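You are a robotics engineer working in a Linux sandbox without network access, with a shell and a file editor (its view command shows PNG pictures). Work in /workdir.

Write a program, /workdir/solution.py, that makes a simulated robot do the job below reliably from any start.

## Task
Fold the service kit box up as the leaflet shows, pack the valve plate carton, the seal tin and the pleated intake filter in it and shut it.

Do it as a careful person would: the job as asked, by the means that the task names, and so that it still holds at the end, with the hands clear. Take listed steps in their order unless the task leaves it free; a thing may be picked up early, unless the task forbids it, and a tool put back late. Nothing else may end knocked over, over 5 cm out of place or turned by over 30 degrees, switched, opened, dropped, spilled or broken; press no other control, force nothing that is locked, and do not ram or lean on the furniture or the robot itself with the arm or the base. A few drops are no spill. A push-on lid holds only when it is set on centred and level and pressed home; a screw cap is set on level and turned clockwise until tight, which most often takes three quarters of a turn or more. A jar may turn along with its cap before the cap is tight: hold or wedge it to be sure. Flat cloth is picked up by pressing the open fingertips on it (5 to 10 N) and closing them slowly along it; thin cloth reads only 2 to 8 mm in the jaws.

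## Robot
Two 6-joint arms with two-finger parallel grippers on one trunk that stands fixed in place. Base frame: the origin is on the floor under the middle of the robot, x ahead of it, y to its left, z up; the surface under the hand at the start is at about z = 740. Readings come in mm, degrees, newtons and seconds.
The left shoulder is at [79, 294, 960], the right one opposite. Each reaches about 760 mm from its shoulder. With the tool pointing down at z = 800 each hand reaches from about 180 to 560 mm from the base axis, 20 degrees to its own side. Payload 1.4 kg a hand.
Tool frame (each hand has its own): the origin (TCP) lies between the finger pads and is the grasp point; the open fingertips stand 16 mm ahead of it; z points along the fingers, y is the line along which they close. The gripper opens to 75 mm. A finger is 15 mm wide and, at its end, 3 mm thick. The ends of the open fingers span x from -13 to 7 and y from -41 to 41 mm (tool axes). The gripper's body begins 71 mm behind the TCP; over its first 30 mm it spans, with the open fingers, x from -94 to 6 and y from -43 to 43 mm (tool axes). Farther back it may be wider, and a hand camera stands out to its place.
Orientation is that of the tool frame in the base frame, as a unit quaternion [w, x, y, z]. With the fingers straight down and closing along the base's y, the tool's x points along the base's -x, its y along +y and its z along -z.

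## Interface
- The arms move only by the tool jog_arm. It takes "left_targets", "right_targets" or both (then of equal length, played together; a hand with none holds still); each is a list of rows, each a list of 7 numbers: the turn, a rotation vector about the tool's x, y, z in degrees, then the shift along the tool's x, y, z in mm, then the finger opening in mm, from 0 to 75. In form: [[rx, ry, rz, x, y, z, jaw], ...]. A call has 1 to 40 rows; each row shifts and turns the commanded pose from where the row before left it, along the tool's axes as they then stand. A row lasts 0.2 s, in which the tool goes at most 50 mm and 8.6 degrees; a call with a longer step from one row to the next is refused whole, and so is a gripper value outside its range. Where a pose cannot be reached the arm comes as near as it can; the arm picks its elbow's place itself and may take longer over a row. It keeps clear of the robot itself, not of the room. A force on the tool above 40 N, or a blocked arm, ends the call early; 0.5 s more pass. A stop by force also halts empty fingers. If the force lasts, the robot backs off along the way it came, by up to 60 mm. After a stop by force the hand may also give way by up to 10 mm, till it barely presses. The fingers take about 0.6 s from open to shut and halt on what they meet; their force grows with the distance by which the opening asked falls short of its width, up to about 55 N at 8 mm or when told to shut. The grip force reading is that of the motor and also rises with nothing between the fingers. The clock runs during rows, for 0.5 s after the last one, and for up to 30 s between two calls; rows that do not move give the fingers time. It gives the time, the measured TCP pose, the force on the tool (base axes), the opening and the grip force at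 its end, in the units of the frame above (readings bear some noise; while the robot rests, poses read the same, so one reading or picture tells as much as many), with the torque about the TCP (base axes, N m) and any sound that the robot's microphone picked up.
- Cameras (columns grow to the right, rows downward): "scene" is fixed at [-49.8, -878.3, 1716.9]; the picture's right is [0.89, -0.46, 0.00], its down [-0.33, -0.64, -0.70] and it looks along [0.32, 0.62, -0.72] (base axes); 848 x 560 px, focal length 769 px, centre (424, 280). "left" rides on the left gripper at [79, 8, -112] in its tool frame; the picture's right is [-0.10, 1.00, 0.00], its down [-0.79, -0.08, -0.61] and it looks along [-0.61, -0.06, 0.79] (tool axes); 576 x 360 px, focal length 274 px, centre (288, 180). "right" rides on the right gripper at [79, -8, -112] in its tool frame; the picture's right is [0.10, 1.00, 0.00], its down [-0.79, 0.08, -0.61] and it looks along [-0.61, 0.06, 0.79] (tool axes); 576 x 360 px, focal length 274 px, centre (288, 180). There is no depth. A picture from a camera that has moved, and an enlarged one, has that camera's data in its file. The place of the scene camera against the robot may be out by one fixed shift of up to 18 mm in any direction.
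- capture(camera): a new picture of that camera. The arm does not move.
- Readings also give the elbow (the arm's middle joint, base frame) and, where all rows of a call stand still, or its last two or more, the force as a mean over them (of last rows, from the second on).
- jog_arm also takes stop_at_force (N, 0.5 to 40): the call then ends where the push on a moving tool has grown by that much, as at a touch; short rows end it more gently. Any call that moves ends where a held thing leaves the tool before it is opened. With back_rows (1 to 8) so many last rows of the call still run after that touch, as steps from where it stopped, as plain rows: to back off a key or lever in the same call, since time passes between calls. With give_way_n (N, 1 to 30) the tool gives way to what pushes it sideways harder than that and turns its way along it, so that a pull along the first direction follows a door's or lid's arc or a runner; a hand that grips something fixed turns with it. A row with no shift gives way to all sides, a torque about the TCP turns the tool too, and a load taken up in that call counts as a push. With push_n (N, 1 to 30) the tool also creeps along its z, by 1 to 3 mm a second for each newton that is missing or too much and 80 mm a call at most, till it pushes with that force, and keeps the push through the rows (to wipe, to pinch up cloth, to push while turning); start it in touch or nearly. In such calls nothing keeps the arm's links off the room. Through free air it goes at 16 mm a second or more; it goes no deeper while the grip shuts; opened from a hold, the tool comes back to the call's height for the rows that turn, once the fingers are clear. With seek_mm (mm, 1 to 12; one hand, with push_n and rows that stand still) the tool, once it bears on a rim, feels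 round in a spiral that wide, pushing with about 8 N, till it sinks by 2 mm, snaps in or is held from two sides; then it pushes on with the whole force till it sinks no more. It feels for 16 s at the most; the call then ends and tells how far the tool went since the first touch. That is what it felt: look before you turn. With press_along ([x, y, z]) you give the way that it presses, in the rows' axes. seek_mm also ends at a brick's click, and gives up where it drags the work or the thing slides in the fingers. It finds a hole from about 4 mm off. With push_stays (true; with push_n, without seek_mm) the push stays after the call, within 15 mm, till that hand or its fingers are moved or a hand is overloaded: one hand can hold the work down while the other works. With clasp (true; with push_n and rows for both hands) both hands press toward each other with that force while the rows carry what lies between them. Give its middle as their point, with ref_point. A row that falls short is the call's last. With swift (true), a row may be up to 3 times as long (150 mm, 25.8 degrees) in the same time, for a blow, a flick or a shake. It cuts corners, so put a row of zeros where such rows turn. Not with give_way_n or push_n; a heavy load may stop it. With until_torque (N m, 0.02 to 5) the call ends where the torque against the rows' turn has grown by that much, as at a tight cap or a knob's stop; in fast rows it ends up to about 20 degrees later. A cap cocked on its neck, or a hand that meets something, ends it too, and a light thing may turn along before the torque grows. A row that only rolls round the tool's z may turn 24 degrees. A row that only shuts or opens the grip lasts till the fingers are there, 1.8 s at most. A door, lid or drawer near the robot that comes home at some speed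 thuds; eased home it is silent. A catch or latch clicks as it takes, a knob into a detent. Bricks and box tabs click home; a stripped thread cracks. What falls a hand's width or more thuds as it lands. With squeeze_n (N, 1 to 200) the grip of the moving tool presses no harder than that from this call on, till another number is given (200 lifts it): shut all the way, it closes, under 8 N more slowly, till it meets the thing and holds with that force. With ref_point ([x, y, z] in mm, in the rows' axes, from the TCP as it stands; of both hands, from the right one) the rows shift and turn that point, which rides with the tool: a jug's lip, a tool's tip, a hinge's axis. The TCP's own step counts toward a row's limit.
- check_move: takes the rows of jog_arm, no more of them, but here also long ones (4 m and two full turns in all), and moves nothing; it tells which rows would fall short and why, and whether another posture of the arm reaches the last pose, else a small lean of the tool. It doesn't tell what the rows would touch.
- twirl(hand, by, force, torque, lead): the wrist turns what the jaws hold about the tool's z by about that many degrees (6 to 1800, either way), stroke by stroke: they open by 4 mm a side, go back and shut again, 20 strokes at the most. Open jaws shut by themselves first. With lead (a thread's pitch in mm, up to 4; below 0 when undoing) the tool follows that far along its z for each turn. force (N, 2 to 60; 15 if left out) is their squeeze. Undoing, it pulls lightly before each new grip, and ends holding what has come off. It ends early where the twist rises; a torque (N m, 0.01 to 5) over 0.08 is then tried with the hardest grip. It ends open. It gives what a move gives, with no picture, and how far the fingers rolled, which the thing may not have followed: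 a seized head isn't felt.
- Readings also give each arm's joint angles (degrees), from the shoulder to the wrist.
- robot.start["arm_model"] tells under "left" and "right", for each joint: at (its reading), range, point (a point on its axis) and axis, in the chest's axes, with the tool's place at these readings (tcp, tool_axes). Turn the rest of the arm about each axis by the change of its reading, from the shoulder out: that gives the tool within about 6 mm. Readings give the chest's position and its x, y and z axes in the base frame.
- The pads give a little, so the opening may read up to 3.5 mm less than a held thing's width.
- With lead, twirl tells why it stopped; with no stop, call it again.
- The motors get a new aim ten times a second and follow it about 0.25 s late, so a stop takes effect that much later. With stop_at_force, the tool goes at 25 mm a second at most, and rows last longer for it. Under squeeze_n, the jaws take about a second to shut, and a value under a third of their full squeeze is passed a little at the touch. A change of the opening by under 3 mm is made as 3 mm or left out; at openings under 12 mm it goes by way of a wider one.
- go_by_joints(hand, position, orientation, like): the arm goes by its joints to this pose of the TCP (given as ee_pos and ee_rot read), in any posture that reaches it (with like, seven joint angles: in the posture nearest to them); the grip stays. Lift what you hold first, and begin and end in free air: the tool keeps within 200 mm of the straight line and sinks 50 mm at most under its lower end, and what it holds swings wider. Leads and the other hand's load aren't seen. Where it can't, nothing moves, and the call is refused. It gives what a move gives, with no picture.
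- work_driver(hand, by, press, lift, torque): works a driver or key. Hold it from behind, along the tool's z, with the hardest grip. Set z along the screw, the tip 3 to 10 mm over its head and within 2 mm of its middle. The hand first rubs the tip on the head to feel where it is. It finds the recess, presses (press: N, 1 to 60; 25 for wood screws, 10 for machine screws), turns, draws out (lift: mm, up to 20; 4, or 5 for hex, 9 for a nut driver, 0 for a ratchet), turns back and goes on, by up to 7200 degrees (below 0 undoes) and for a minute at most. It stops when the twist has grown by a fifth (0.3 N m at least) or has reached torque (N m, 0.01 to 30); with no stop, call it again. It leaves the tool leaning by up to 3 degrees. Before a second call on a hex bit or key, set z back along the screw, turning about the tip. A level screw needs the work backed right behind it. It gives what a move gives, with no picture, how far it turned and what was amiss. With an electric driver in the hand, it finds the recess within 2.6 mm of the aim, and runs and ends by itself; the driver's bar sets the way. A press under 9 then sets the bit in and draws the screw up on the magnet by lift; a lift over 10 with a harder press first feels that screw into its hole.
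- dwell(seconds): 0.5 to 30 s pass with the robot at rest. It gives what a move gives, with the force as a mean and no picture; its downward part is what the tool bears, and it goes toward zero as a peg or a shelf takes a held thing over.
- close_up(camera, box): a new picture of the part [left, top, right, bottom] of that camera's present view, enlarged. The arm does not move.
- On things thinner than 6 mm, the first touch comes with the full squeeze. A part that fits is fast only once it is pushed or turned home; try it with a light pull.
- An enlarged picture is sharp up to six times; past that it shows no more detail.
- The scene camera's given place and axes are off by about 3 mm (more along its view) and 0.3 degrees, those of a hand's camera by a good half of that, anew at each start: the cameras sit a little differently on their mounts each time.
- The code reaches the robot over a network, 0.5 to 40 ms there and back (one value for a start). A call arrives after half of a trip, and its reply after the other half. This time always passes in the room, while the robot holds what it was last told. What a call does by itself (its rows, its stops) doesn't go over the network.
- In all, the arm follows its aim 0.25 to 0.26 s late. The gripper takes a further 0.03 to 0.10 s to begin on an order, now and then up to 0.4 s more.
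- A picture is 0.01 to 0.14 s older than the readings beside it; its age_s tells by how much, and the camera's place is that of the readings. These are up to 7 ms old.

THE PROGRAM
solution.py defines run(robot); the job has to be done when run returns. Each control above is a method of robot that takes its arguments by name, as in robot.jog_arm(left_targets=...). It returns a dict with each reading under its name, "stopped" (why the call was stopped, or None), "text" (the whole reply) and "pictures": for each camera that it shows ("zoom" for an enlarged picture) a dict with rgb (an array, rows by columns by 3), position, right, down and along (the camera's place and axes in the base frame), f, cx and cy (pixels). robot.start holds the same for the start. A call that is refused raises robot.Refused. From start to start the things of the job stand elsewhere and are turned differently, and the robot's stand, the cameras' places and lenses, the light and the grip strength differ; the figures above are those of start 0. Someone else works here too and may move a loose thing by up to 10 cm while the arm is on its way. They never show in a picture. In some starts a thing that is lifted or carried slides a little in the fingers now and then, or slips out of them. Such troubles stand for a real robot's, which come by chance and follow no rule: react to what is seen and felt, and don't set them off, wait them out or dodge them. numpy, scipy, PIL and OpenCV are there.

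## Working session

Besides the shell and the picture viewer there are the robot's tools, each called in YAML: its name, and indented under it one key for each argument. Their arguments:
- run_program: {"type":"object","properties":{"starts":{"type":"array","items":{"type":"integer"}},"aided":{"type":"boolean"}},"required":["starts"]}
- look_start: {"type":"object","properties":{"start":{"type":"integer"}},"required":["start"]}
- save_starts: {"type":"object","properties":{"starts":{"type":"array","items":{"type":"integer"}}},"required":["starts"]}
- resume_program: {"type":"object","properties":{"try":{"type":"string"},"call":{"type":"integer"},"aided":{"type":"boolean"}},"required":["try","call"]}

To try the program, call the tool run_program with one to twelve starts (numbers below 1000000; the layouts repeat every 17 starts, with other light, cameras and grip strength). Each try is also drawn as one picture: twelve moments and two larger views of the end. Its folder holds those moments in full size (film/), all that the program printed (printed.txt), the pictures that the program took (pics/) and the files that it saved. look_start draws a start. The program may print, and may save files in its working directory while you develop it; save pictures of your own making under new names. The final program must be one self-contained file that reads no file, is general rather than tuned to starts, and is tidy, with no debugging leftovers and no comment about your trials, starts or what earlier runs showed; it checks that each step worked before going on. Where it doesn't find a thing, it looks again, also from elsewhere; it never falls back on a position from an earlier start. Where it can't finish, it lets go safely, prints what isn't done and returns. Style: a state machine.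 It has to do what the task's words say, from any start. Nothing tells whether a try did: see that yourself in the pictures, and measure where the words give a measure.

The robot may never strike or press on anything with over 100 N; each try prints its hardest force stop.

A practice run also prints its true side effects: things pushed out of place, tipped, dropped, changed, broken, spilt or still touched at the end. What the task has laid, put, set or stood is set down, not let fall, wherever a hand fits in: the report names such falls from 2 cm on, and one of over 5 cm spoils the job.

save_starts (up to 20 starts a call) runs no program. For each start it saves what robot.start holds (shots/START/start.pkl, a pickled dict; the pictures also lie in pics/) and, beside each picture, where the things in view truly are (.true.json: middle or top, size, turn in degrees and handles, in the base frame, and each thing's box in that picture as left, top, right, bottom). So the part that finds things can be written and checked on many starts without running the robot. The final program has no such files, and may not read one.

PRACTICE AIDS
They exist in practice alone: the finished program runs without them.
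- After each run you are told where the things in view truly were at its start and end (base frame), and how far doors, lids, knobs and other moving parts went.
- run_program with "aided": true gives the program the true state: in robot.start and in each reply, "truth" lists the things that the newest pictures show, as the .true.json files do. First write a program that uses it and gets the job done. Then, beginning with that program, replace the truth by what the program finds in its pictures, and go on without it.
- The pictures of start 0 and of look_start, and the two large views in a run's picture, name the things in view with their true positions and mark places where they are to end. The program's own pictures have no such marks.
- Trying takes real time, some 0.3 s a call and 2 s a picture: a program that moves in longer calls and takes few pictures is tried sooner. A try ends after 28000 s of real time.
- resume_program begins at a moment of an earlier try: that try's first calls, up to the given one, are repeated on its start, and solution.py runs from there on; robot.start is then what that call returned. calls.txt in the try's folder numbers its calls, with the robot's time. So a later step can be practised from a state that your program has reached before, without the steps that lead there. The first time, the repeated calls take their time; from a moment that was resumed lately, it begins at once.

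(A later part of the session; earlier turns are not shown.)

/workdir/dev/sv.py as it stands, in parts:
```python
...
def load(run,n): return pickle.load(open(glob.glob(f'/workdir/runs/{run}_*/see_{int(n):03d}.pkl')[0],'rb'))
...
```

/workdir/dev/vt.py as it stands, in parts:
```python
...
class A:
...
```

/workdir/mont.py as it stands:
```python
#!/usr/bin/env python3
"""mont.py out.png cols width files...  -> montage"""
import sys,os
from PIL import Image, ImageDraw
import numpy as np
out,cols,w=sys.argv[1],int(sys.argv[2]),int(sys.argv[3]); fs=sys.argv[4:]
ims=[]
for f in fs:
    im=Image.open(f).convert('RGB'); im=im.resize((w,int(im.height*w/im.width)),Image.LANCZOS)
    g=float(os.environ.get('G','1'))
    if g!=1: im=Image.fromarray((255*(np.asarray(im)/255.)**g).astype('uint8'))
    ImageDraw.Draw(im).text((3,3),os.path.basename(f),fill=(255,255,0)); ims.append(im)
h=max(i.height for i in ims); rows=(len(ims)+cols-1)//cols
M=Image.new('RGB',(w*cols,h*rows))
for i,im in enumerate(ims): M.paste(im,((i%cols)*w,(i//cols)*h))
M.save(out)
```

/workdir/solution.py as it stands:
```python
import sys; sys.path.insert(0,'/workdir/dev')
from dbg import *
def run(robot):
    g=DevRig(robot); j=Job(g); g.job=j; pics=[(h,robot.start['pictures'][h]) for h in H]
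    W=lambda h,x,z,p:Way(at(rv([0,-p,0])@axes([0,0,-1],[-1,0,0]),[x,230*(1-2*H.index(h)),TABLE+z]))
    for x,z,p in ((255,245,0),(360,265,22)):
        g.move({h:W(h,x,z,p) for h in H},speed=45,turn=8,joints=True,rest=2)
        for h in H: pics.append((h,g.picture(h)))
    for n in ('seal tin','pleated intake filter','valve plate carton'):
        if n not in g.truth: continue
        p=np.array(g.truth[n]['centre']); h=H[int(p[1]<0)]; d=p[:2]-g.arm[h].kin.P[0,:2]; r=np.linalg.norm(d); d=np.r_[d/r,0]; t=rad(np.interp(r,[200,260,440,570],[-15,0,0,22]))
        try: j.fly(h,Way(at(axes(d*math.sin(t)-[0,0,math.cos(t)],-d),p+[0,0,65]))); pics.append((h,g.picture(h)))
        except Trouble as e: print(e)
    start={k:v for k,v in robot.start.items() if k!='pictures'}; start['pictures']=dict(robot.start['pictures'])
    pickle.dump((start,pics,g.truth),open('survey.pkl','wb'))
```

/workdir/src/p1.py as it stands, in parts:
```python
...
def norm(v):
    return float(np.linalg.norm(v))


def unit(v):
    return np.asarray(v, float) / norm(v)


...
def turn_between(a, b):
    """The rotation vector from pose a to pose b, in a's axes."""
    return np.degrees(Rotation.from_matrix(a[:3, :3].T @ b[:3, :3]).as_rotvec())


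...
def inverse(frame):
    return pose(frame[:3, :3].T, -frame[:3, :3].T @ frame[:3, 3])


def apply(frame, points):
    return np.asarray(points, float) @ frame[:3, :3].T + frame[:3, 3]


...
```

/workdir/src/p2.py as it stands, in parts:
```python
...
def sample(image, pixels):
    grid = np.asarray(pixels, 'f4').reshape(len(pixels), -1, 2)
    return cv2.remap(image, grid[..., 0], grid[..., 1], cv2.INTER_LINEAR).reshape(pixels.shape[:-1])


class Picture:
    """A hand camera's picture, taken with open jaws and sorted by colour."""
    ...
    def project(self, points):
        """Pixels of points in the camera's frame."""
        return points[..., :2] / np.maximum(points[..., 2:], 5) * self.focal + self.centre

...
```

View /workdir/start0/pics/000_scene.png

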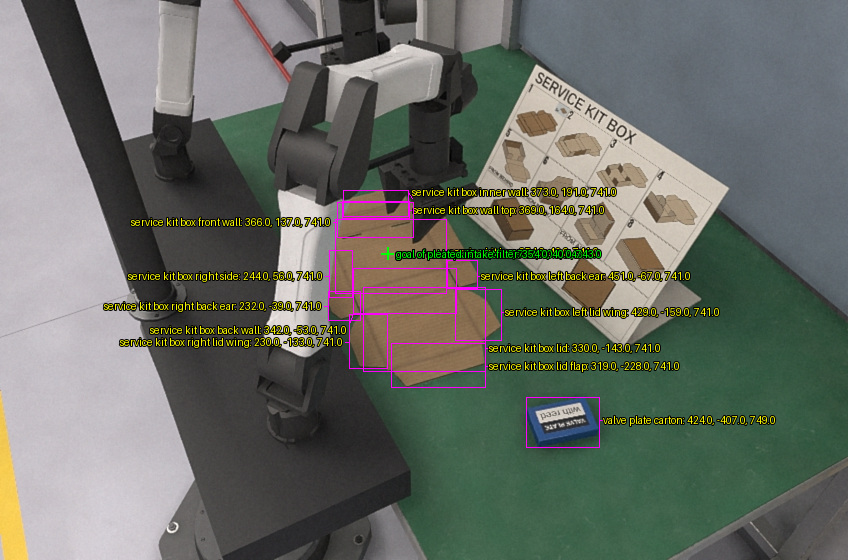

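```bash
cd /workdir; for r in 040 041 042 046 050 052 053 056 059 064 066 071 073; do echo "== $r"; tail -n +3 runs/${r}_*/solution.py | cut -c1-220; done
```

```text
== 040
def run(robot): develop(robot,main,'039',72)
def lift(j,g,h,name,along,push,tilt,hold=None):
    W,L=j.station(h,name,along,0); V=lambda r,z,push=(0,0):W(r,z,tilt,1,push,jaw=75); a_=g.arm[h]; o_,n_,_=j.crease(name,along)
    j.fly(h,V(L+8,25),z=65,rest=1)
    if hold: j.hold(j.other(h),hold,lean=34)
    g.see(h); j.go(h,V(L+6,7),rest=2); g.settle(h)
    j.go(h,[V(L+6,1),V(L+6,1,(0,-6))],speed=3,rest=1)
    j.go(h,V(L,1,(-push-2,-5)),rest=1); j.go(h,V(L,1,(-push,0)),rest=1); o=f'{name} push {push} tilt {tilt}:'
    for a in (0,5,10,15,20,25,30,35):
        c,n=math.cos(rad(a)),math.sin(rad(a)); f=push; t=1+a/40
        j.go(h,V(L*c,1+L*n,(-f*c-t*n,t*c-f*n)),speed=6); p=ap(inv(g.box()),ap(a_.now(),a_.pt)); r=(p[:2]-o_)@n_; an=g.tang()[name]
        o+=f' | {an:.0f} r{r-L*math.cos(rad(an)):.0f} s{p[2]-L*math.sin(rad(an)):.1f} F{-(g.box()[:3,:3].T@g.last[h+"_force"])[:2]@n_:.0f}'
        if r<L*c-14: break
    print(o); j.go(h,[V(L+8,1+L*n),V(L+8,60)]); return a==35
def main(j,g):
    hold=(0,-45)
    for push,tilt in ((6,5),(9,5)):
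        if lift(j,g,'right','side+',50,push,tilt,hold): break
        hold=None
    j.unhold('left'); hold=(0,135)
    for n,al in (('wing+',222),('wing-',222),('flap',0)):
        for push,tilt in ((6,5),(9,5)):
            ok=lift(j,g,'right',n,al,push,tilt,hold); hold=None
            if ok: break
== 041
def run(robot): develop(robot,main,'039',72)
def lift(j,g,h,name,along,push,tilt,deep,hold=None):
    W,L=j.station(h,name,along,0); V=lambda r,z,push=(0,0):W(r,z,tilt,1,push,jaw=75); a_=g.arm[h]; o_,n_,_=j.crease(name,along)
    j.fly(h,V(L+8,25),z=65,rest=1)
    if hold: j.hold(j.other(h),hold,lean=34)
    g.see(h); j.go(h,V(L+6,7),rest=2); g.settle(h)
    j.go(h,[V(L+6,1),V(L+6,1,(0,-6))],speed=3,rest=1)
    j.go(h,V(L,1,(-push-2,-5)),rest=1); j.go(h,[V(L,1,(-4,-deep))]*2+[V(L,1,(-push,-deep))],rest=1); z0=ap(inv(g.box()),ap(a_.now(),a_.pt))[2]; j.go(h,V(L,1,(-push,0)),rest=1); o=f'{name} push {push} tilt {tilt} z0 {z0:.
    for a in (0,5,10,15,20,25,30,35):
        c,n=math.cos(rad(a)),math.sin(rad(a)); f=push; t=1+a/40
        j.go(h,V(L*c,1+L*n,(-f*c-t*n,t*c-f*n)),speed=6); p=ap(inv(g.box()),ap(a_.now(),a_.pt)); r=(p[:2]-o_)@n_; an=g.tang()[name]
        o+=f' | {an:.0f} r{r-L*math.cos(rad(an)):.0f} s{p[2]-L*math.sin(rad(an)):.1f} F{-(g.box()[:3,:3].T@g.last[h+"_force"])[:2]@n_:.0f}'
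        if r<L*c-14: break
    print(o); j.go(h,[V(L+8,1+L*n),V(L+8,60)]); return a==35
def main(j,g):
    hold=(0,-45)
    for push,tilt,deep in ((8,5,24),(13,5,24)):
        if lift(j,g,'right','side+',50,push,tilt,deep,hold): break
        hold=None
    j.unhold('left'); hold=(0,150)
    for n,al in (('wing+',222),):
        for push,tilt,deep in ((11,4,24),):
            ok=lift(j,g,'right',n,al,push,tilt,deep,hold); hold=None
            if ok: break
== 042
def run(robot): develop(robot,main,'039',72)
def retry(j,h,f,*a):
    for i in range(4):
        try: return f(h,*a)
        except Trouble as e: print('TROUBLE',e); j.go(h,j.rise(h,40,75),squeeze_n=200)
    raise Trouble('gave up')
def main(j,g):
    retry(j,'right',j.pry,'side+',40)
    j.fold('right','side+',45,(0,-35))
    j.ear('right',1,-1); j.ear('right',1,1); g.zoom([0,0,20],140)
== 046
def run(robot): develop(robot,main,'045',162)
def main(j,g):
    VERB[0]=True
    j.rock('left',1)
    j.roll('left')
== 050
def run(robot): develop(robot,main,'046',177)
def main(j,g):
    j.curl('left'); j.roll('left')
== 052
def run(robot): develop(robot,main,'050',217)
def main(j,g):
    h='left'; W=lambda lean,z=7,y=-68,**k:j.way([8,y,z],(0,-lean),**k)
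    def sh(t): g.show(t,h); print('   ',g.last['left_finger_force'],g.last['left_finger_gap'],[g.tang()[k] for k in('front','top','inner')])
    j.go(h,[W(0,22,-60,jaw=27,force=(0,0,-4)),W(0,6,-60,jaw=27,force=(0,0,-7))],speed=4,rest=1); sh('down')
    j.go(h,W(0,6,-62)); g.grip(h,0,30); sh('pinch'); g.grip(h,0,200); sh('pinch')
    for lean in (-5,3,0):
        j.go(h,W(lean),turn=2.5,rest=1); sh(lean)
    g.zoom([0,-70,40],90)
    g.grip(h,40); sh('open'); j.go(h,j.rise(h,100)); sh('up'); g.zoom([0,-70,40],90)
== 053
def run(robot): develop(robot,main,'052',227)
def main(j,g):
    VERB[0]=True; g.ang.update({'front':90,'top':90,'inner':90,'side+':89,'side-':89,'fear+':90,'fear-':90})
    j.unhold('right'); j.park('right'); j.seat('left'); j.shove('left',(375,35,180))
    for name,al in (('wing+',200),('wing-',200),('flap',0)): retry(j,'right',j.pry,name,al)
    j.fold('right','wing+',212,(0,165),lean=22); j.fold('right','wing-',212,None,lean=22); j.fold('right','flap',0,None,lean=0)
    g.zoom([0,120,20],160)
== 056
def run(robot): develop(robot,main,'053',242)
def main(j,g):
    g.sd.update({'bear+':3,'bear-':3})
    for name,al in (('wing+',200),('wing-',200),('flap',0)): retry(j,'right',j.pry,name,al)
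    j.fold('right','wing+',212,(0,165),lean=22); j.fold('right','wing-',212,None,lean=22); j.fold('right','flap',0,None,lean=0)
    g.zoom([0,120,20],160)
== 059
def run(robot): develop(robot,main,'056',321)
def main(j,g):
    j.fold('right','wing+',212,((0,152),34),lean=24); j.fold('right','wing-',212,None,lean=24); j.fold('right','flap',0,None,lean=0,tilt=18)
    j.unhold('left'); g.zoom([0,120,20],160); g.show('end')
== 064
def run(robot): develop(robot,main,'061',496)
def main(j,g):
    g.cheat()
    for n in '+-':
        P,L=j.station('right','wing'+n,212,24); W=lambda r,z,push=(0,0),jaw=36:P(r,z,6,1,push,jaw=jaw)
        j.fly('right',W(L+5,65,jaw=75),z=70,rest=1); j.stroke('right','wing'+n,W,L,6.5,165); g.cheat()
    j.park('right'); j.unhold('left'); j.take('left'); j.carry('left',(380,-20,180),6)
    j.squash('right',1); j.squash('right',-1); j.park('right'); j.leave('left')
    g.cheat(); j.park('left'); j.take('right'); j.tip('right'); g.cheat(); j.leave('right'); j.park('right'); g.cheat(); j.pin('left'); j.shut()
== 066
def run(robot): develop(robot,main,'065',536)
def main(j,g):
    g.cheat(); j.pin('left'); MARGIN[0]=True
    j.ear('right',1,-1,155); j.ear('right',1,1,155); MARGIN[0]=False; j.park('right'); j.unhold('left')
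    g.cheat(); j.park('left'); j.take('right'); j.tip('right'); g.cheat(); j.leave('right'); j.park('right'); g.cheat(); j.pin('left'); j.shut()
== 071
def run(robot): develop(robot,main,'059',407)
def main(j,g):
    g.cheat()
    def st(name,al,lean,tilt,stop):
        P,L=j.station('right',name,al,lean); W=lambda r,z,push=(0,0),jaw=36:P(r,z,tilt,1,push,jaw=jaw)
        j.fly('right',W(L+5,65,jaw=75),z=70,rest=1); j.stroke('right',name,W,L,3.5+lean/8,stop); g.cheat()
    st('flap',0,0,18,88)
    st('wing+',212,24,6,165); st('wing-',212,24,6,70); st('wing-',212,24,6,165)
    j.park('right'); j.unhold('left'); j.take('left'); j.carry('left',(380,-30,180)); j.leave('left'); j.hold('left',(0,-30),38)
    j.ear('right',1,-1,155); j.ear('right',1,1,155); j.park('right'); j.unhold('left')
    g.cheat(); j.park('left'); j.take('right'); j.tip('right'); g.cheat(); j.leave('right'); j.park('right'); g.cheat(); j.pin('left'); j.lean_on(); j.tuck()
== 073
def run(robot): develop(robot,main,'071',519)
def main(j,g):
    j.park('right'); g.cheat(); j.pin('left'); j.lean_on(); j.tuck()
```

```bash
cd /workdir; cat runs/073_start6/printed.txt | cut -c1-200; cat runs/042_start6/printed.txt | cut -c1-170|head -40; sed -n '1,12p' runs/073_start6/calls.txt | cut -c1-200; python - <<'E'
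import pickle
L=pickle.load(open('/workdir/runs/073_start6/log.pkl','rb'))
print(L[3][3]['text']); print(L[3][3].keys())
import json
for t in json.load(open('/workdir/shots/10/pics/000_scene.true.json'))['things']: print(t)
E
```

```text
pin #530 l[  3 -65  46] e[ 3 -1 -7] ff[  0   3 -18] g0 | 392 -28 741 -179.0 front=90 top=91 inner=88 back=27 flap=54 side+=90 side-=90 fear+=90 fear-=90 bear+=90 bear-=88 wing+=100 wing-=100
behind #532 r[  7 294  15] e[ 7  4 -3] ff[0 0 0] g57 | 392 -28 741 -179.0 
in #533 r[-1 69 40] e[-1 -3  4] ff[ 0 -6 -1] g57 | 392 -28 744 -179.0 back=91 lid=40 bear-=90
roll #534 r[ 0 72 32] e[ 0 -1 -3] ff[ 0 -3 -4] g57 | 392 -28 741 -179.0 lid=56
unpinned #535 r[ 0 72 32] e[ 0 -1 -3] ff[ 0 -3 -4] g57 | 392 -28 741 -179.0 
on lid #538 l[  9 -78  98] e[ 1  1 -1] ff[0 0 0] g45 | 392 -28 741 -179.0 lid=63
push #539 l[  8 -53  85] e[ 0  0 -5] ff[0 3 0] g45 r[ 0 72 30] e[ 0 -1 -5] ff[ 0 -5 -4] g57 | 392 -28 741 -179.0 back=88 lid=66 flap=94
in #541 l[  8 -51  86] e[ 0  2 -4] ff[0 3 3] g45 r[ 0 73 30] e[ 0  0 -5] ff[ 0 -5 -4] g57 | 392 -28 741 -179.0 flap=96
down #543 l[  8 -55  60] e[0 0 1] ff[ 0  3 -2] g45 r[ 0 73 28] e[ 0  0 -7] ff[ 0 -5 -4] g57 | 392 -28 741 -179.0 lid=82 flap=92
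open #545 l[  8 -73  51] e[  0   5 -10] ff[ 0  0 -2] g45 | 391 -17 742 180.0 lid=88 flap=90
down #546 l[  5 -76  49] e[-3 -2 -1] ff[ 0  0 -8] g45 | 391 -15 741 180.0 lid=92 flap=87
off #548 r[ -3 111  81] e[-3  1 -1] ff[0 0 0] g57 | 391 -15 741 180.0 
off #549 l[  4 -51 133] e[-4  0 -7] ff[0 0 0] g45 | 391 -15 741 180.0 
later #550 l[  8 -54 135] e[ 0 -2 -5] ff[0 0 0] g45 | 391 -15 741 180.0 
57 56/10 |56/9 |56/9 |56/8 |56/6 |53/9 |52/6 #91 r[78 42  3] e[0 2 0] F[ 9  3 18] g52 | 374 -42 741 180.0 side+=25 side-=80
by #104 r[142  44   4] e[ 0 -1  0] F[5 3 2] g75 | 374 -42 741 180.0 side+=8 side-=80
over #105 r[62 44 26] e[ 0 -1  0] F[10  4  3] g75 | 374 -42 741 180.0 side+=134 side-=80
done #107 r[103  45  76] e[-5  0  1] F[-1  1 -3] g75 | 374 -42 741 180.0 side+=78 side-=80
by #111 r[-87 109  28] e[1 1 0] F[1 2 4] g36 | 374 -42 741 180.0 side+=78 side-=80
grip #113 r[-85 110  26] e[-1  2 -2] F[-4 -2  0] g2 | 374 -42 741 180.0 side+=78 side-=90 bear-=5
30 #114 r[-69 107  25] e[-1  4 -3] F[9 6 0] g2 | 374 -42 742 180.0 side+=78 side-=90 bear-=28
60 #115 r[-54  92  25] e[ 0  4 -3] F[ 8  5 -1] g2 | 374 -42 741 180.0 side+=78 side-=89 bear-=58
90 #116 r[-48  72  25] e[ 0  4 -3] F[-3 -1  0] g2 | 374 -42 741 180.0 side+=78 side-=90 bear-=88
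115 #117 r[-52  55  25] e[ 0  4 -3] F[-6 -4 -1] g2 | 374 -42 741 180.0 side+=78 side-=90 bear-=113
138 #118 r[-61  42  25] e[ 1  3 -3] F[-9 -4  1] g2 | 374 -42 741 180.0 side+=78 side-=90 bear-=135
done #120 r[-53  76  67] e[-1  2 -3] F[ 0  0 -3] g30 | 374 -42 741 180.0 side+=78 side-=80 bear-=77
by #124 r[ 88 101  26] e[ 2  1 -2] F[ 1 -1  3] g36 | 374 -42 741 180.0 side+=78 side-=80 bear-=77
grip #126 r[ 82 100  26] e[ 0  0 -2] F[5 2 1] g2 | 374 -42 741 180.0 side+=90 side-=80 bear+=10 bear-=77
30 #127 r[73 97 26] e[ 1  1 -2] F[5 2 2] g2 | 374 -42 741 180.0 side+=90 side-=80 bear+=28 bear-=77
60 #128 r[63 85 26] e[ 2  1 -2] F[4 5 0] g2 | 374 -42 741 180.0 side+=91 side-=80 bear+=58 bear-=77
90 #129 r[58 70 27] e[ 1  2 -1] F[5 4 2] g2 | 374 -42 741 180.0 side+=90 side-=80 bear+=88 bear-=77
115 #130 r[60 57 28] e[0 3 0] F[5 5 1] g2 | 374 -42 741 180.0 side+=90 side-=80 bear+=113 bear-=77
138 #131 r[66 47 28] e[-1  2  0] F[2 4 0] g2 | 374 -42 741 180.0 side+=91 side-=80 bear+=137 bear-=77
done #133 r[58 72 70] e[-2  0  0] F[ 1  0 -4] g30 | 374 -42 741 180.0 side+=78 side-=80 bear+=78 bear-=77
1 0.9 s jog_arm
2 2.9 s jog_arm
3 3.6 s jog_arm
4 7.2 s jog_arm
5 7.2 s capture
6 8.0 s jog_arm
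7 11.8 s jog_arm
8 11.8 s capture
9 13.4 s jog_arm
10 13.4 s capture
11 15.2 s jog_arm
12 17.6 s jog_arm
clock: 770.3
left_ee_pos: [385.1, 69.6, 835.9]
left_ee_rot: [-0.006, -0.022, 0.928, -0.371]
left_force: [0.2, 0.3, 1.1]
left_mean force: [-0.15, 0.6, 1.79]
left_torque: [0.14, 0.01, -0.04]
left_finger_gap: 74.7
left_finger_force: 0.1
left_joint angles: [17.2, 33.5, 0.0, 108.0, 22.5, 48.9, 26.0]
left_elbow: [218.1, 251.0, 1180.0]
right_ee_pos: [299.1, -389.7, 934.3]
right_ee_rot: [0.015, -0.055, 0.998, -0.016]
right_force: [5.5, -0.6, 1.2]
right_mean force: [5.8, -0.82, 1.53]
right_torque: [-0.05, 0.11, -0.06]
right_finger_gap: 75.0
right_finger_force: 0.1
right_joint angles: [-16.1, 4.0, 0.0, 110.8, 63.0, 91.1, -22.4]
right_elbow: [97.1, -311.2, 1223.1]
left joints allow a turn about the tool's z of: [150.0, -90.0]
chest position: [-0.0, -0.0, 959.9]
chest axes: [[1.0, 0.0, 0.0], [0.0, 1.0, 0.0], [0.0, 0.0, 1.0]]
stops so far: 2, the hardest at 40 N
dict_keys(['stopped', 'text', 'clock', 'left_ee_pos', 'left_ee_rot', 'left_force', 'left_mean force', 'left_torque', 'left_finger_gap', 'left_finger_force', 'left_joint angles', 'left_elbow', 'right_ee_pos', 'right_ee_rot', 'right_force', 'right_mean force', 'right_torque', 'right_finger_gap', 'right_finger_force', 'right_joint angles', 'right_elbow', "left joints allow a turn about the tool's z of", 'chest position', 'chest axes', 'stops so far', 'truth'])
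{'name': 'service kit box', 'centre': [280.0, -128.0, 741.0], 'size': [173.0, 143.0, 3.0], 'yaw': -179.0, 'tilt': 0, 'foot_top_z': [740.0, 743.0], 'box': [347, 274, 432, 369]}
{'name': 'valve plate carton', 'centre': [223.0, -487.0, 749.0], 'size': [92.0, 58.0, 18.0], 'yaw': 178.0, 'tilt': 0, 'foot_top_z': [740.0, 758.0], 'box': [569, 307, 607, 359]}
{'name': 'service kit box inside', 'top': [281.0, -129.0, 743.0], 'size': [146.0, 106.0], 'yaw': -179.0}
{'name': 'seal tin', 'centre': [355.0, 180.0, 750.0], 'size': [53.0, 53.0, 20.0], 'yaw': 101.0, 'tilt': 0, 'foot_top_z': [740.0, 760.0], 'box': [206, 281, 237, 311]}
{'name': 'pleated intake filter', 'centre': [445.0, 178.0, 751.0], 'size': [46.0, 46.0, 22.0], 'yaw': -106.0, 'tilt': 0, 'foot_top_z': [740.0, 762.0], 'box': [211, 249, 231, 265]}
{'name': 'service kit box inner wall', 'centre': [279.0, 23.0, 741.0], 'handles': [[278.0, 38.0, 741.0]], 'moves': 'turns', 'axis': [1.0, 0.01, 0.0], 'pivot': [279.0, -1.0, 741.0], 'now': 0.0, 'shut_open': [90.0, 0.0], 'box': [293, 286, 322, 345]}
{'name': 'service kit box lid', 'centre': [283.0, -314.0, 741.0], 'moves': 'turns', 'axis': [-1.0, -0.01, 0.0], 'pivot': [282.0, -247.0, 741.0], 'now': -0.0, 'shut_open': [90.0, 0.0], 'box': [449, 271, 524, 358]}
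{'name': 'service kit box wall top', 'centre': [279.0, -4.0, 741.0], 'moves': 'turns', 'axis': [1.0, 0.01, 0.0], 'pivot': [279.0, -8.0, 741.0], 'now': -0.0, 'shut_open': [90.0, 0.0], 'box': [318, 286, 325, 345]}
{'name': 'service kit box back wall', 'centre': [282.0, -223.0, 741.0], 'moves': 'turns', 'axis': [-1.0, -0.01, 0.0], 'pivot': [281.0, -199.0, 741.0], 'now': -0.0, 'shut_open': [90.0, 0.0], 'box': [423, 272, 460, 362]}
{'name': 'service kit box front wall', 'centre': [279.0, -32.0, 741.0], 'moves': 'turns', 'axis': [1.0, 0.01, 0.0], 'pivot': [280.0, -56.0, 741.0], 'now': -0.0, 'shut_open': [90.0, 0.0], 'box': [321, 281, 353, 370]}
{'name': 'service kit box left lid wing', 'centre': [383.0, -315.0, 741.0], 'handles': [[397.0, -326.0, 741.0]], 'moves': 'turns', 'axis': [0.01, -1.0, 0.0], 'pivot': [365.0, -313.0, 741.0], 'now': 0.0, 'shut_open': [90.0, 0.0], 'box': [452, 252, 492, 274]}
{'name': 'service kit box right lid wing', 'centre': [183.0, -318.0, 741.0], 'handles': [[169.0, -329.0, 741.0]], 'moves': 'turns', 'axis': [-0.01, 1.0, 0.0], 'pivot': [201.0, -315.0, 741.0], 'now': 0.0, 'shut_open': [90.0, 0.0], 'box': [462, 354, 490, 360]}
{'name': 'service kit box left back ear', 'centre': [392.0, -221.0, 741.0], 'handles': [[383.0, -242.0, 741.0]], 'moves': 'turns', 'axis': [-1.0, -0.01, 0.0], 'pivot': [393.0, -194.0, 741.0], 'now': 0.0, 'shut_open': [90.0, 0.0], 'box': [419, 251, 450, 273]}
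{'name': 'service kit box lid flap', 'centre': [284.0, -400.0, 741.0], 'handles': [[284.0, -412.0, 741.0]], 'moves': 'turns', 'axis': [-1.0, -0.01, 0.0], 'pivot': [284.0, -380.0, 741.0], 'now': 0.0, 'shut_open': [90.0, 0.0], 'box': [523, 294, 540, 307]}
{'name': 'service kit box left front ear', 'centre': [390.0, -29.0, 741.0], 'handles': [[380.0, -6.0, 741.0]], 'moves': 'turns', 'axis': [1.0, 0.01, 0.0], 'pivot': [391.0, -58.0, 741.0], 'now': -0.0, 'shut_open': [90.0, 0.0], 'box': [316, 259, 349, 283]}
{'name': 'service kit box left side', 'centre': [391.0, -126.0, 741.0], 'moves': 'turns', 'axis': [0.01, -1.0, 0.0], 'pivot': [367.0, -126.0, 741.0], 'now': 0.0, 'shut_open': [90.0, 0.0], 'box': [347, 251, 421, 281]}
```

```bash
cd /workdir; for r in 028 032 035 036 037 038 039 043 044 045; do echo "== $r"; tail -n +3 runs/${r}_*/solution.py | cut -c1-200 | head -12; done; ls runs/073_start6/pics | tail -12; python mont.py v/a.png 3 520 $(ls runs/073_start6/pics/*zoom*.png | tail -6)
```

```text
== 028
def run(robot): develop(robot,main,'027',22)
def main(j,g):
    for a in g.arm.values(): a.longer=3.
    j.pry('right','side-',35)
    j.hold('left',(0,-40)); g.show('hold','left')
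    j.fold('right','side-',35); g.zoom([0,0,20],140)
== 032
def run(robot): develop(robot,main,'029',61)
def main(j,g):
    g.ang['side-']=80; j.unhold('left'); j.go('left',j.way([0,-230,110],(0,-15),jaw=75),speed=40)
    j.drag('right','side-',(360,-40,180))
    j.pry('right','side+',40)
    j.fold('right','side+',40,(0,-40)); g.zoom([0,0,20],140)
    j.ear('right',1,1); j.ear('right',1,-1); g.zoom([0,0,20],140)
== 035
def run(robot): develop(robot,main,'033',74)
def pry(j,g,h,name,along,lean,pinch,push,down=20,pre=10,t0=4):
    W,L=j.station(h,name,along,lean); r=L+5-75; a_=g.arm[h]; see=lambda:Rig.see(g,h)
    j.fly(h,W(r,60,t0,-1,jaw=75)); see(); j.go(h,W(r,15,t0,-1,jaw=75),rest=2); see()
    j.go(h,W(r,9,t0,-1,jaw=75),rest=2); g.settle(h)
    j.go(h,[W(r,3,t0,-1,jaw=75),W(r+37,1,t0,0,(0,-pre),jaw=75,gap=0)],speed=5,rest=1)
    j.go(h,[W(L-33,1,t0,0,(-push,-pre),jaw=0,gap=0)]*3+[W(L-33,1,t0,0,(-push,-down),jaw=0,gap=0)],rest=2,squeeze_n=pinch)
    gap=g.gap(h); r=L-gap; o=f'{name} lean {lean} pinch {pinch} push {push}: gap {gap:.0f}'; z0=None
    for a in (0,5,10,15,20,25,30,35):
        e=np.array([L*math.cos(rad(a))-r,L*math.sin(rad(a))-3]); j.go(h,W(r,3,-math.degrees(math.atan2(e[1],e[0])),-1,(-push,-down),jaw=0,gap=np.linalg.norm(e)),turn=6)
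        T=inv(g.box())@a_.now(); gp=g.gap(h); z=ap(T,a_.pt*[1,-1,1])[2]; z0=z if z0 is None else z0; t=g.tang(); an=t[name]+(t['top']+t['front']*2 if name=='inner' else 0)
        o+=f' | {an:.0f} s{z-z0-L*math.sin(rad(an)):.1f} g{gp:.0f} f{g.last[h+"_finger_force"]:.0f}'
== 036
def run(robot): develop(robot,main,'033',74)
def main(j,g):
    j.pry('right','side+',40)
    j.fold('right','side+',40,(0,-40))
    j.ear('right',1,-1); j.ear('right',1,1); g.zoom([0,0,20],140)
== 037
def run(robot): develop(robot,main,'033',74)
def main(j,g):
    for h,n,al in (('right','side+',40),('right','wing+',200),('right','wing-',200),('right','flap',0),('left','inner',0)):
        if h=='left': j.park('right')
        try: j.pry(h,n,al)
        except Trouble as e: print('TROUBLE',n,e); j.go(h,j.rise(h,40,75))
    g.show('end')
== 038
def run(robot): develop(robot,main,'029',61)
def main(j,g):
    g.ang['side-']=80; j.unhold('left'); j.park('left'); j.drag('right','side-',(385,-40,180)); MARGIN[0]=True
    j.fold('right','side+',45,(0,-35))
    j.ear('right',1,-1); j.ear('right',1,1); g.zoom([0,0,20],140)
== 039
def run(robot): develop(robot,main,'029',61)
def main(j,g):
    g.ang['side-']=80; j.unhold('left'); j.park('left'); j.drag('right','side-',(375,-40,180)); MARGIN[0]=True
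    j.fold('right','side+',45,(0,-35))
    j.ear('right',1,-1); j.ear('right',1,1); g.zoom([0,0,20],140)
== 043
def run(robot): develop(robot,main,'042',134)
def main(j,g):
    j.park('right'); j.unhold('left'); j.go('left',j.way([0,-170,90],(0,-15),jaw=36),speed=40); j.hold('right',(0,35))
    j.ear('left',-1,-1); j.ear('left',-1,1)
    retry(j,'left',j.pry,'inner',0,angle=35)
    j.roll('left')
== 044
def run(robot): develop(robot,main,'042',134)
def main(j,g):
    j.hold('right',(0,150),lean=15); j.unhold('left')
    j.ear('left',-1,-1); j.ear('left',-1,1); j.unhold('right')
    retry(j,'left',j.pry,'inner',0,angle=35)
    j.hold('right',(18,25)); MARGIN[0]=True
    j.roll('left')
== 045
def run(robot): develop(robot,main,'044',159)
def main(j,g):
    j.unhold('right'); j.park('right'); VERB[0]=True
    j.rock('left',(55,-70),-1,40,'front')
    j.roll('left')
575_right.json
575_right.png
580_left.json
580_left.png
598_zoom.json
598_zoom.png
601_zoom.json
601_zoom.png
604_zoom.json
604_zoom.png
608_zoom.json
608_zoom.png
```

View /workdir/v/a.png

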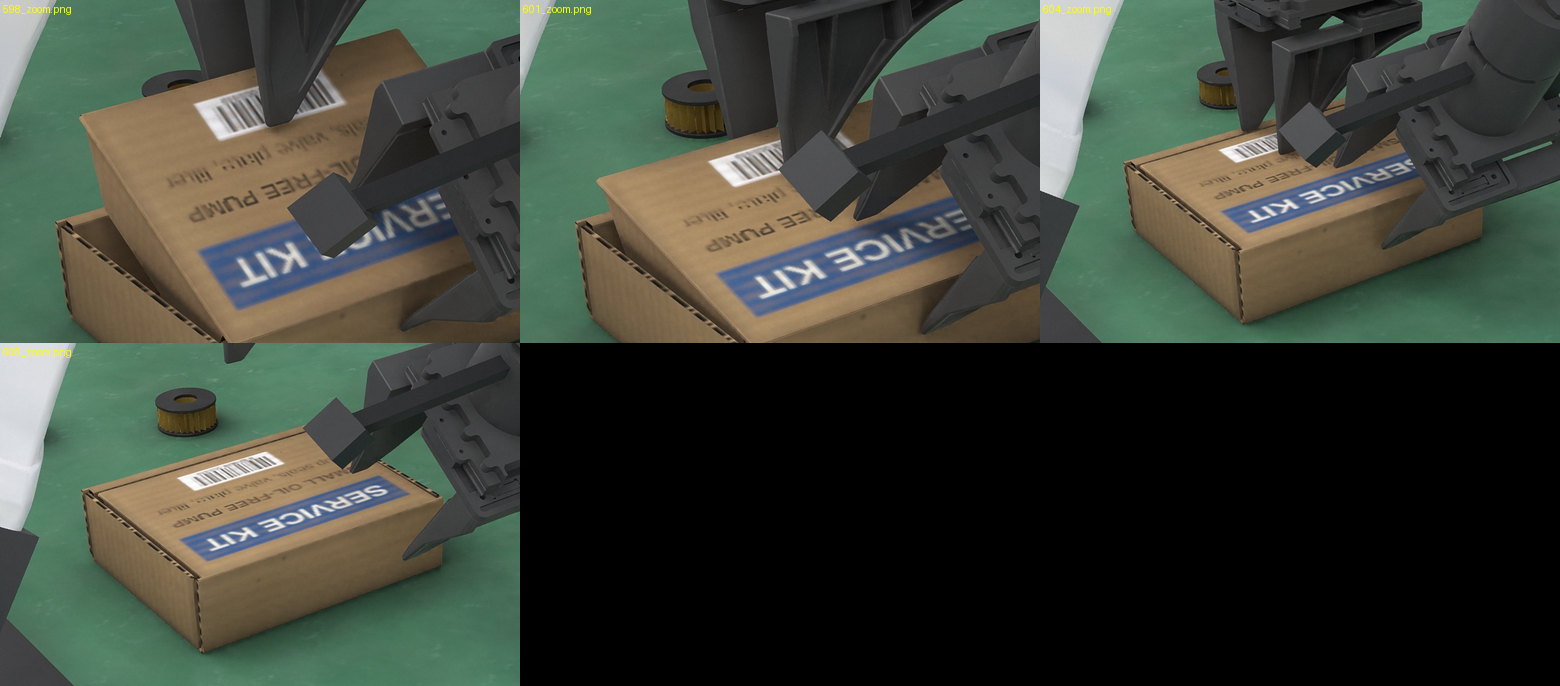

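```bash
cd /workdir; cat > dev/ft.py <<'E'
import sys; sys.path.insert(0,'/workdir/dev')
from vt import *
tiles=[]
for st in range(17):
    s=pickle.load(open(f'/workdir/shots/{st}/start.pkl','rb'))
    for h in HANDS:
        a=A(s,h); d=s['pictures'][h]; p=Picture(h,d)
        u=p.project(apply(inverse(a.mount),[[-3,-37.5,16],[-3,37.5,16]]))
        if st<3: print(st,h,d['f'],d['cx'],d['cy'],a.mount[:3,3],u.ravel(),s[h+'_finger_gap'])
        if st<8:
          for k in range(2):
            x,y=(222,162) if (k==0 and h=='left') else (358,150) if h=='left' else (217,150) if k==0 else (353,162)
            im=cv2.resize(d['rgb'][y-22:y+22,x-22:x+22],None,fx=4,fy=4,interpolation=cv2.INTER_CUBIC); im=(255*(im/255.)**.6).astype('u1')
            c=((u[k]-[x-22,y-22]+.5)*4).astype(int); cv2.circle(im,tuple(map(int,c)),3,(255,0,0),-1); tiles.append(im)
cv2.imwrite('/workdir/v/a.png',np.vstack([np.hstack(tiles[i*8:i*8+8]) for i in range(4)])[...,::-1])
E
python dev/ft.py; nproc; free -g
```

```text
0 left 274.3 288.0 180.0 [  79.     8.1 -111.7] [220.6 161.8 355.8 150.7] 75.0
0 right 274.3 288.0 180.0 [  79.5   -8.1 -111.9] [219.5 151.2 354.3 162.2] 75.0
1 left 274.3 288.0 180.0 [  79.1    7.2 -111.4] [221.8 161.2 357.3 149.9] 75.0
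1 right 274.3 288.0 180.0 [  78.2   -7.9 -112.2] [218.4 147.9 353.9 159.2] 75.0
2 left 274.3 288.0 180.0 [  79.6    7.3 -111.5] [222.1 162.1 357.3 150.9] 75.0
2 right 274.3 288.0 180.0 [  78.6   -7.7 -112. ] [218.1 148.6 353.4 159.8] 75.0
2
               total        used        free      shared  buff/cache   available
Mem:               3           0           3           0           0           3
Swap:              0           0           0
```

View /workdir/v/a.png

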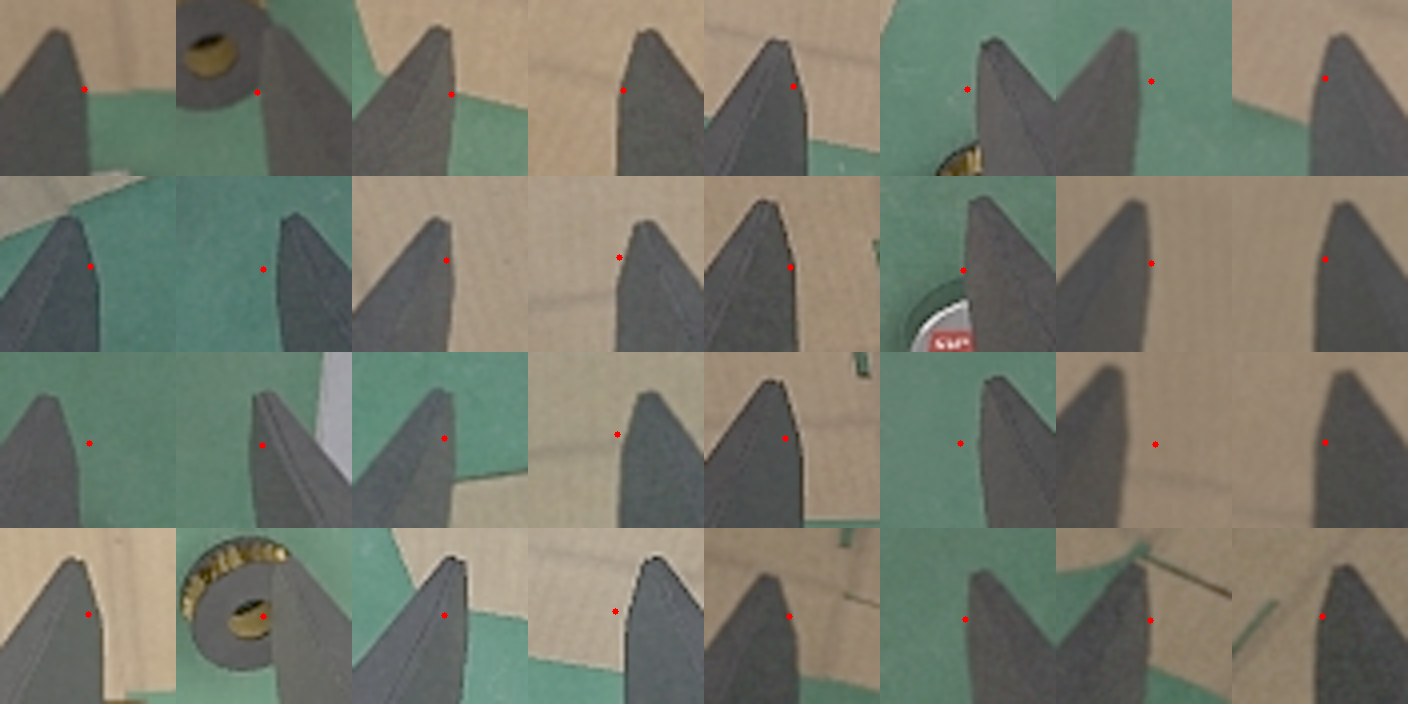

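```bash
cd /workdir; cat > dev/ft.py <<'E'
import sys; sys.path.insert(0,'/workdir/dev')
from vt import *
from scipy.optimize import minimize
ims=[];mounts=[]
for st in range(17):
    s=pickle.load(open(f'/workdir/shots/{st}/start.pkl','rb'))
    for h in HANDS:
        g=cv2.GaussianBlur(s['pictures'][h]['rgb'][...,1].astype('f4'),(0,0),.8); ims.append(g if h=='left' else g[:,::-1].copy()); mounts.append(A(s,h).mount)
O=[np.array([(222,185),(222,163),(218,148),(213,149),(190,178)],float),np.array([(382,163),(360,137),(356,138),(353,150),(355,172)],float)]
def pts(o):
    P=[];N=[]
    for a,b in zip(o,o[1:]):
        n=max(2,int(norm(b-a)/1.5)); d=unit(b-a)
        P+=[a+(b-a)*(i+.5)/n for i in range(n)]; N+=[[-d[1],d[0]]]*n
    return np.array(P),np.array(N)
G=np.dstack(np.meshgrid(*[np.arange(-10,10.1,.25)]*2)).reshape(-1,2)
def sc(im,o,S):
    P,N=pts(o); at=P[None]+S[:,None]; return np.clip(sample(im,at+N)-sample(im,at-N),-25,25).mean(1)
for it in range(3):
    S=np.array([[G[sc(im,o,G).argmax()] for o in O] for im in ims]); S-=S.mean(0)
    av=[np.mean([cv2.warpAffine(im,np.array([[1,0,-s[k,0]],[0,1,-s[k,1]]]),(576,360)) for im,s in zip(ims,S)],0) for k in range(2)]
    for k in range(2):
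        def f(v):
            o=v.reshape(-1,2); P,N=pts(o); return -(sample(av[k],(P+N)[None])-sample(av[k],(P-N)[None])).mean()+.03*((o-O[k])**2).sum()
        O[k]=minimize(f,O[k].ravel(),method='Powell').x.reshape(-1,2)
print(O); print(S.reshape(17,8))
M=np.mean(mounts[::2],0); print(np.round(M,4).tolist()); print('sd of given',np.std([m[:3,3] for m in mounts[::2]],0),np.std([turn_between(m,mounts[0]) for m in mounts[::2]],0))
t=[]
for k in range(2):
    x,y=[(215,165),(360,152)][k]; im=cv2.cvtColor(cv2.resize(av[k][y-35:y+35,x-35:x+35],None,fx=6,fy=6,interpolation=cv2.INTER_CUBIC)*1.6,cv2.COLOR_GRAY2BGR)
    cv2.polylines(im,[((O[k]-[x-35,y-35]+.5)*6).astype('i4')],False,(0,0,255)); t.append(im)
mean=cv2.cvtColor(np.mean(ims,0)*1.6,cv2.COLOR_GRAY2BGR); cv2.polylines(mean,[Picture.GRIPPER.astype('i4')],True,(0,0,255))
cv2.imwrite('/workdir/v/a.png',np.hstack(t+[np.vstack([mean,np.zeros((60,576,3))])]))
E
python dev/ft.py
```

```text
[array([[223.1, 184.9],
       [222.7, 163.9],
       [217.7, 148.9],
       [212.5, 148.9],
       [191.3, 178. ]]), array([[385.7, 161.9],
       [363.7, 136.4],
       [358.3, 137.1],
       [356.8, 149.8],
       [358.6, 171.2]])]
[[-0.9 -0.8  0.2 -0.7 -0.9 -1.6 -2.3 -1.7]
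 [ 3.3  0.9  2.7  0.8  2.1  0.4  2.2 -0.7]
 [ 1.8  1.9  3.7  1.3  0.1  1.9 -2.6  1.8]
 [-0.4 -2.8 -0.3 -3.2  1.1 -2.3 -0.6 -2.7]
 [-3.7  2.4 -3.3  1.8 -0.9  0.7 -2.6  1. ]
 [ 1.6 -2.3  3.2 -2.5  1.1 -3.8  5.7 -5.5]
 [ 3.1 -1.6  3.7  1.5 -2.4 -2.1 -6.3 -1.2]
 [ 0.6  3.7 -0.1  2.5  1.3  0.9 -0.3  1.3]
 [ 0.6 -0.1 -0.8  1.   0.8 -3.6  0.9 -4. ]
 [ 0.6  1.9 -0.6  2.5 -4.7 -0.8  0.2 -0.7]
 [-0.4 -1.6  1.7 -2.5  0.1  4.9 -2.6  4.3]
 [ 0.3  1.4  1.7  1.8 -1.7 -0.3 -2.3  0. ]
 [ 1.1 -0.8 -1.3  1.  -1.7 -0.8 -0.1 -1.2]
 [-1.7  6.4 -4.8  7.3  0.6 -0.8  0.9 -1. ]
 [ 5.1  0.7  6.2  1.  -0.7  2.4 -1.8  2.5]
 [-1.2 -4.6  0.9 -5.  -0.9 -0.1 -0.1 -0.7]
 [-0.9  1.4 -0.3  1.5 -1.2 -1.3 -0.6 -1.7]]
[[-0.0977, -0.7868, -0.6094, 79.101], [0.9952, -0.0772, -0.06, 7.6591], [0.0002, -0.6123, 0.7906, -111.3452], [0.0, 0.0, 0.0, 1.0]]
sd of given [0.4 0.4 0.3] [0.1 0.1 0.1][ WARN:0@3.011] global loadsave.cpp:1063 imwrite_ Unsupported depth image for selected encoder is fallbacked to CV_8U.
```

View /workdir/v/a.png

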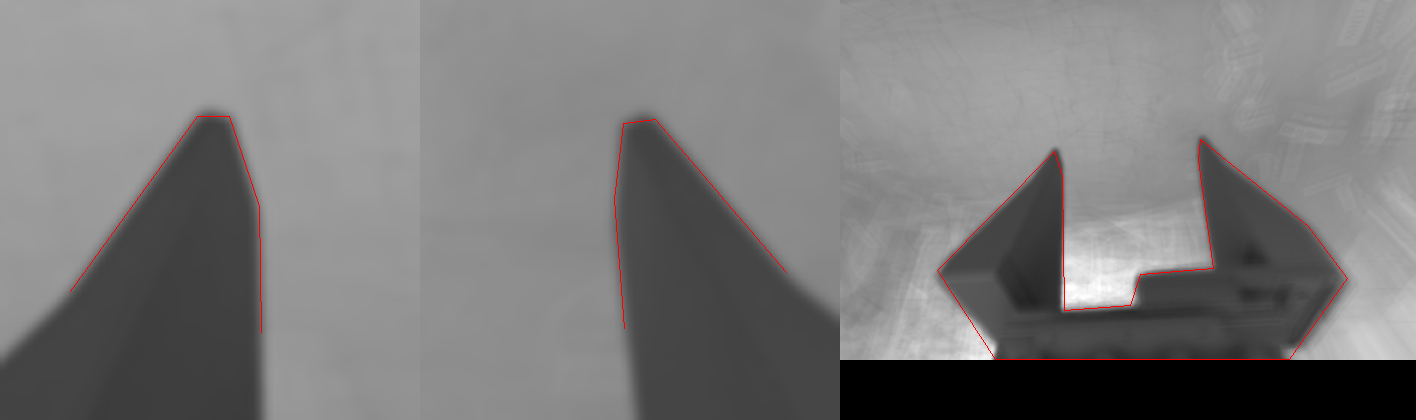

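```bash
cd /workdir
python - <<'E'
import sys; sys.path.insert(0,'/workdir/dev')
from vt import *
M=np.array([[-0.0977, -0.7868, -0.6094, 79.101], [0.9952, -0.0772, -0.06, 7.6591], [0.0002, -0.6123, 0.7906, -111.3452], [0.0, 0.0, 0.0, 1.0]])
O=[[(223.1,184.9),(222.7,163.9),(217.7,148.9),(212.5,148.9),(191.3,178)],[(358.6,171.2),(356.8,149.8),(358.3,137.1),(363.7,136.4),(385.7,161.9)]]
for k,o in enumerate(O):
    for i,u in enumerate(o):
        r=M[:3,:3]@[(u[0]-287.5)/274.3,(u[1]-179.5)/274.3,1]; ax,v=(1,37.5*(2*k-1)) if i<3 else (0,5.5)
        print(k,i,M[:3,3]+r*(v-M[ax,3])/r[ax])
print({pickle.load(open(f'/workdir/shots/{st}/start.pkl','rb'))['pictures'][h]['f'] for st in range(17) for h in HANDS})
E
grep -h -o "hand out of reach.*" runs/*/printed.txt | sed 's/[0-9.-]\+/N/g' | sort | uniq -c | sort -rn | head -8 | cut -c1-260; grep -h "TROUBLE\|STOPPED" runs/*/printed.txt | sed 's/[0-9.-]\+/N/g' | sort | uniq -c | sort -rn | head -14 | cut -c1-220
python mont.py v/a.png 4 400 runs/074_start10/pics/00[2356]_*.png runs/074_start4/pics/00[2356]_*.png runs/074_start11/pics/00[2356]_*.png runs/074_start3/pics/00[2356]_*.png
```

```text
0 0 [-13.  -37.5   7.8]
0 1 [ -5.  -37.5  16.9]
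0 2 [  5.5 -37.5  16. ]
0 3 [  5.5 -40.4  16.4]
0 4 [  5.5 -45.   -9. ]
1 0 [-11.9  37.5   9.2]
1 1 [-2.9 37.5 16.7]
1 2 [ 5.8 37.5 15.2]
1 3 [ 5.5 40.5 15.9]
1 4 [ 5.5 45.  -8.5]
{274.3}
     19 hand out of reach, approached as far as the arm can: row N (row N: the arm would meet the other arm; short by N mm and N degrees)']
      8 hand out of reach, approached as far as the arm can: row N (row N: the arm would meet the other arm; short by N mm and N degrees)
      2 hand out of reach, approached as far as the arm can: row N (row N: the arm would meet the robot's body; short by N mm and N degrees)"]
      2 hand out of reach, approached as far as the arm can: row N (row N: the arm would meet the robot's body; short by N mm and N degrees)
      8 TROUBLE slipped
      5 TROUBLE right hand out of reach, approached as far as the arm can: row N (row N: the arm would meet the other arm; short by N mm and N degrees)
      5 TROUBLE no edge
      3 TROUBLE stopped in row N (right hand): the force on the tool passed its limit at N N (the readings are from after the stop); the commanded pose is now the measured one
      3 TROUBLE left hand out of reach, approached as far as the arm can: row N (row N: the arm would meet the other arm; short by N mm and N degrees)
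      3 TROUBLE gave up
      1 TROUBLE wingN slipped
      1 TROUBLE wing+ stopped in row N (right hand): the force on the tool passed its limit at N N (the readings are from after the stop); the commanded pose is now the measured one
      1 TROUBLE the right hand cannot reach [N N N]
      1 TROUBLE stopped in row N (right hand): the held thing left the tool; the commanded pose is now the measured one
      1 TROUBLE stopped in row N (right hand): the arm was blocked (hand on something outside); the commanded pose is now the measured one
      1 TROUBLE stopped in row N (left hand): the held thing left the tool; the commanded pose is now the measured one
      1 TROUBLE stopped in row N (left hand): the arm was blocked (hand on something outside); the commanded pose is now the measured one
      1 TROUBLE side+ right hand out of reach, approached as far as the arm can: row N (row N: the arm would meet the robot's body; short by N mm and N degrees)
```

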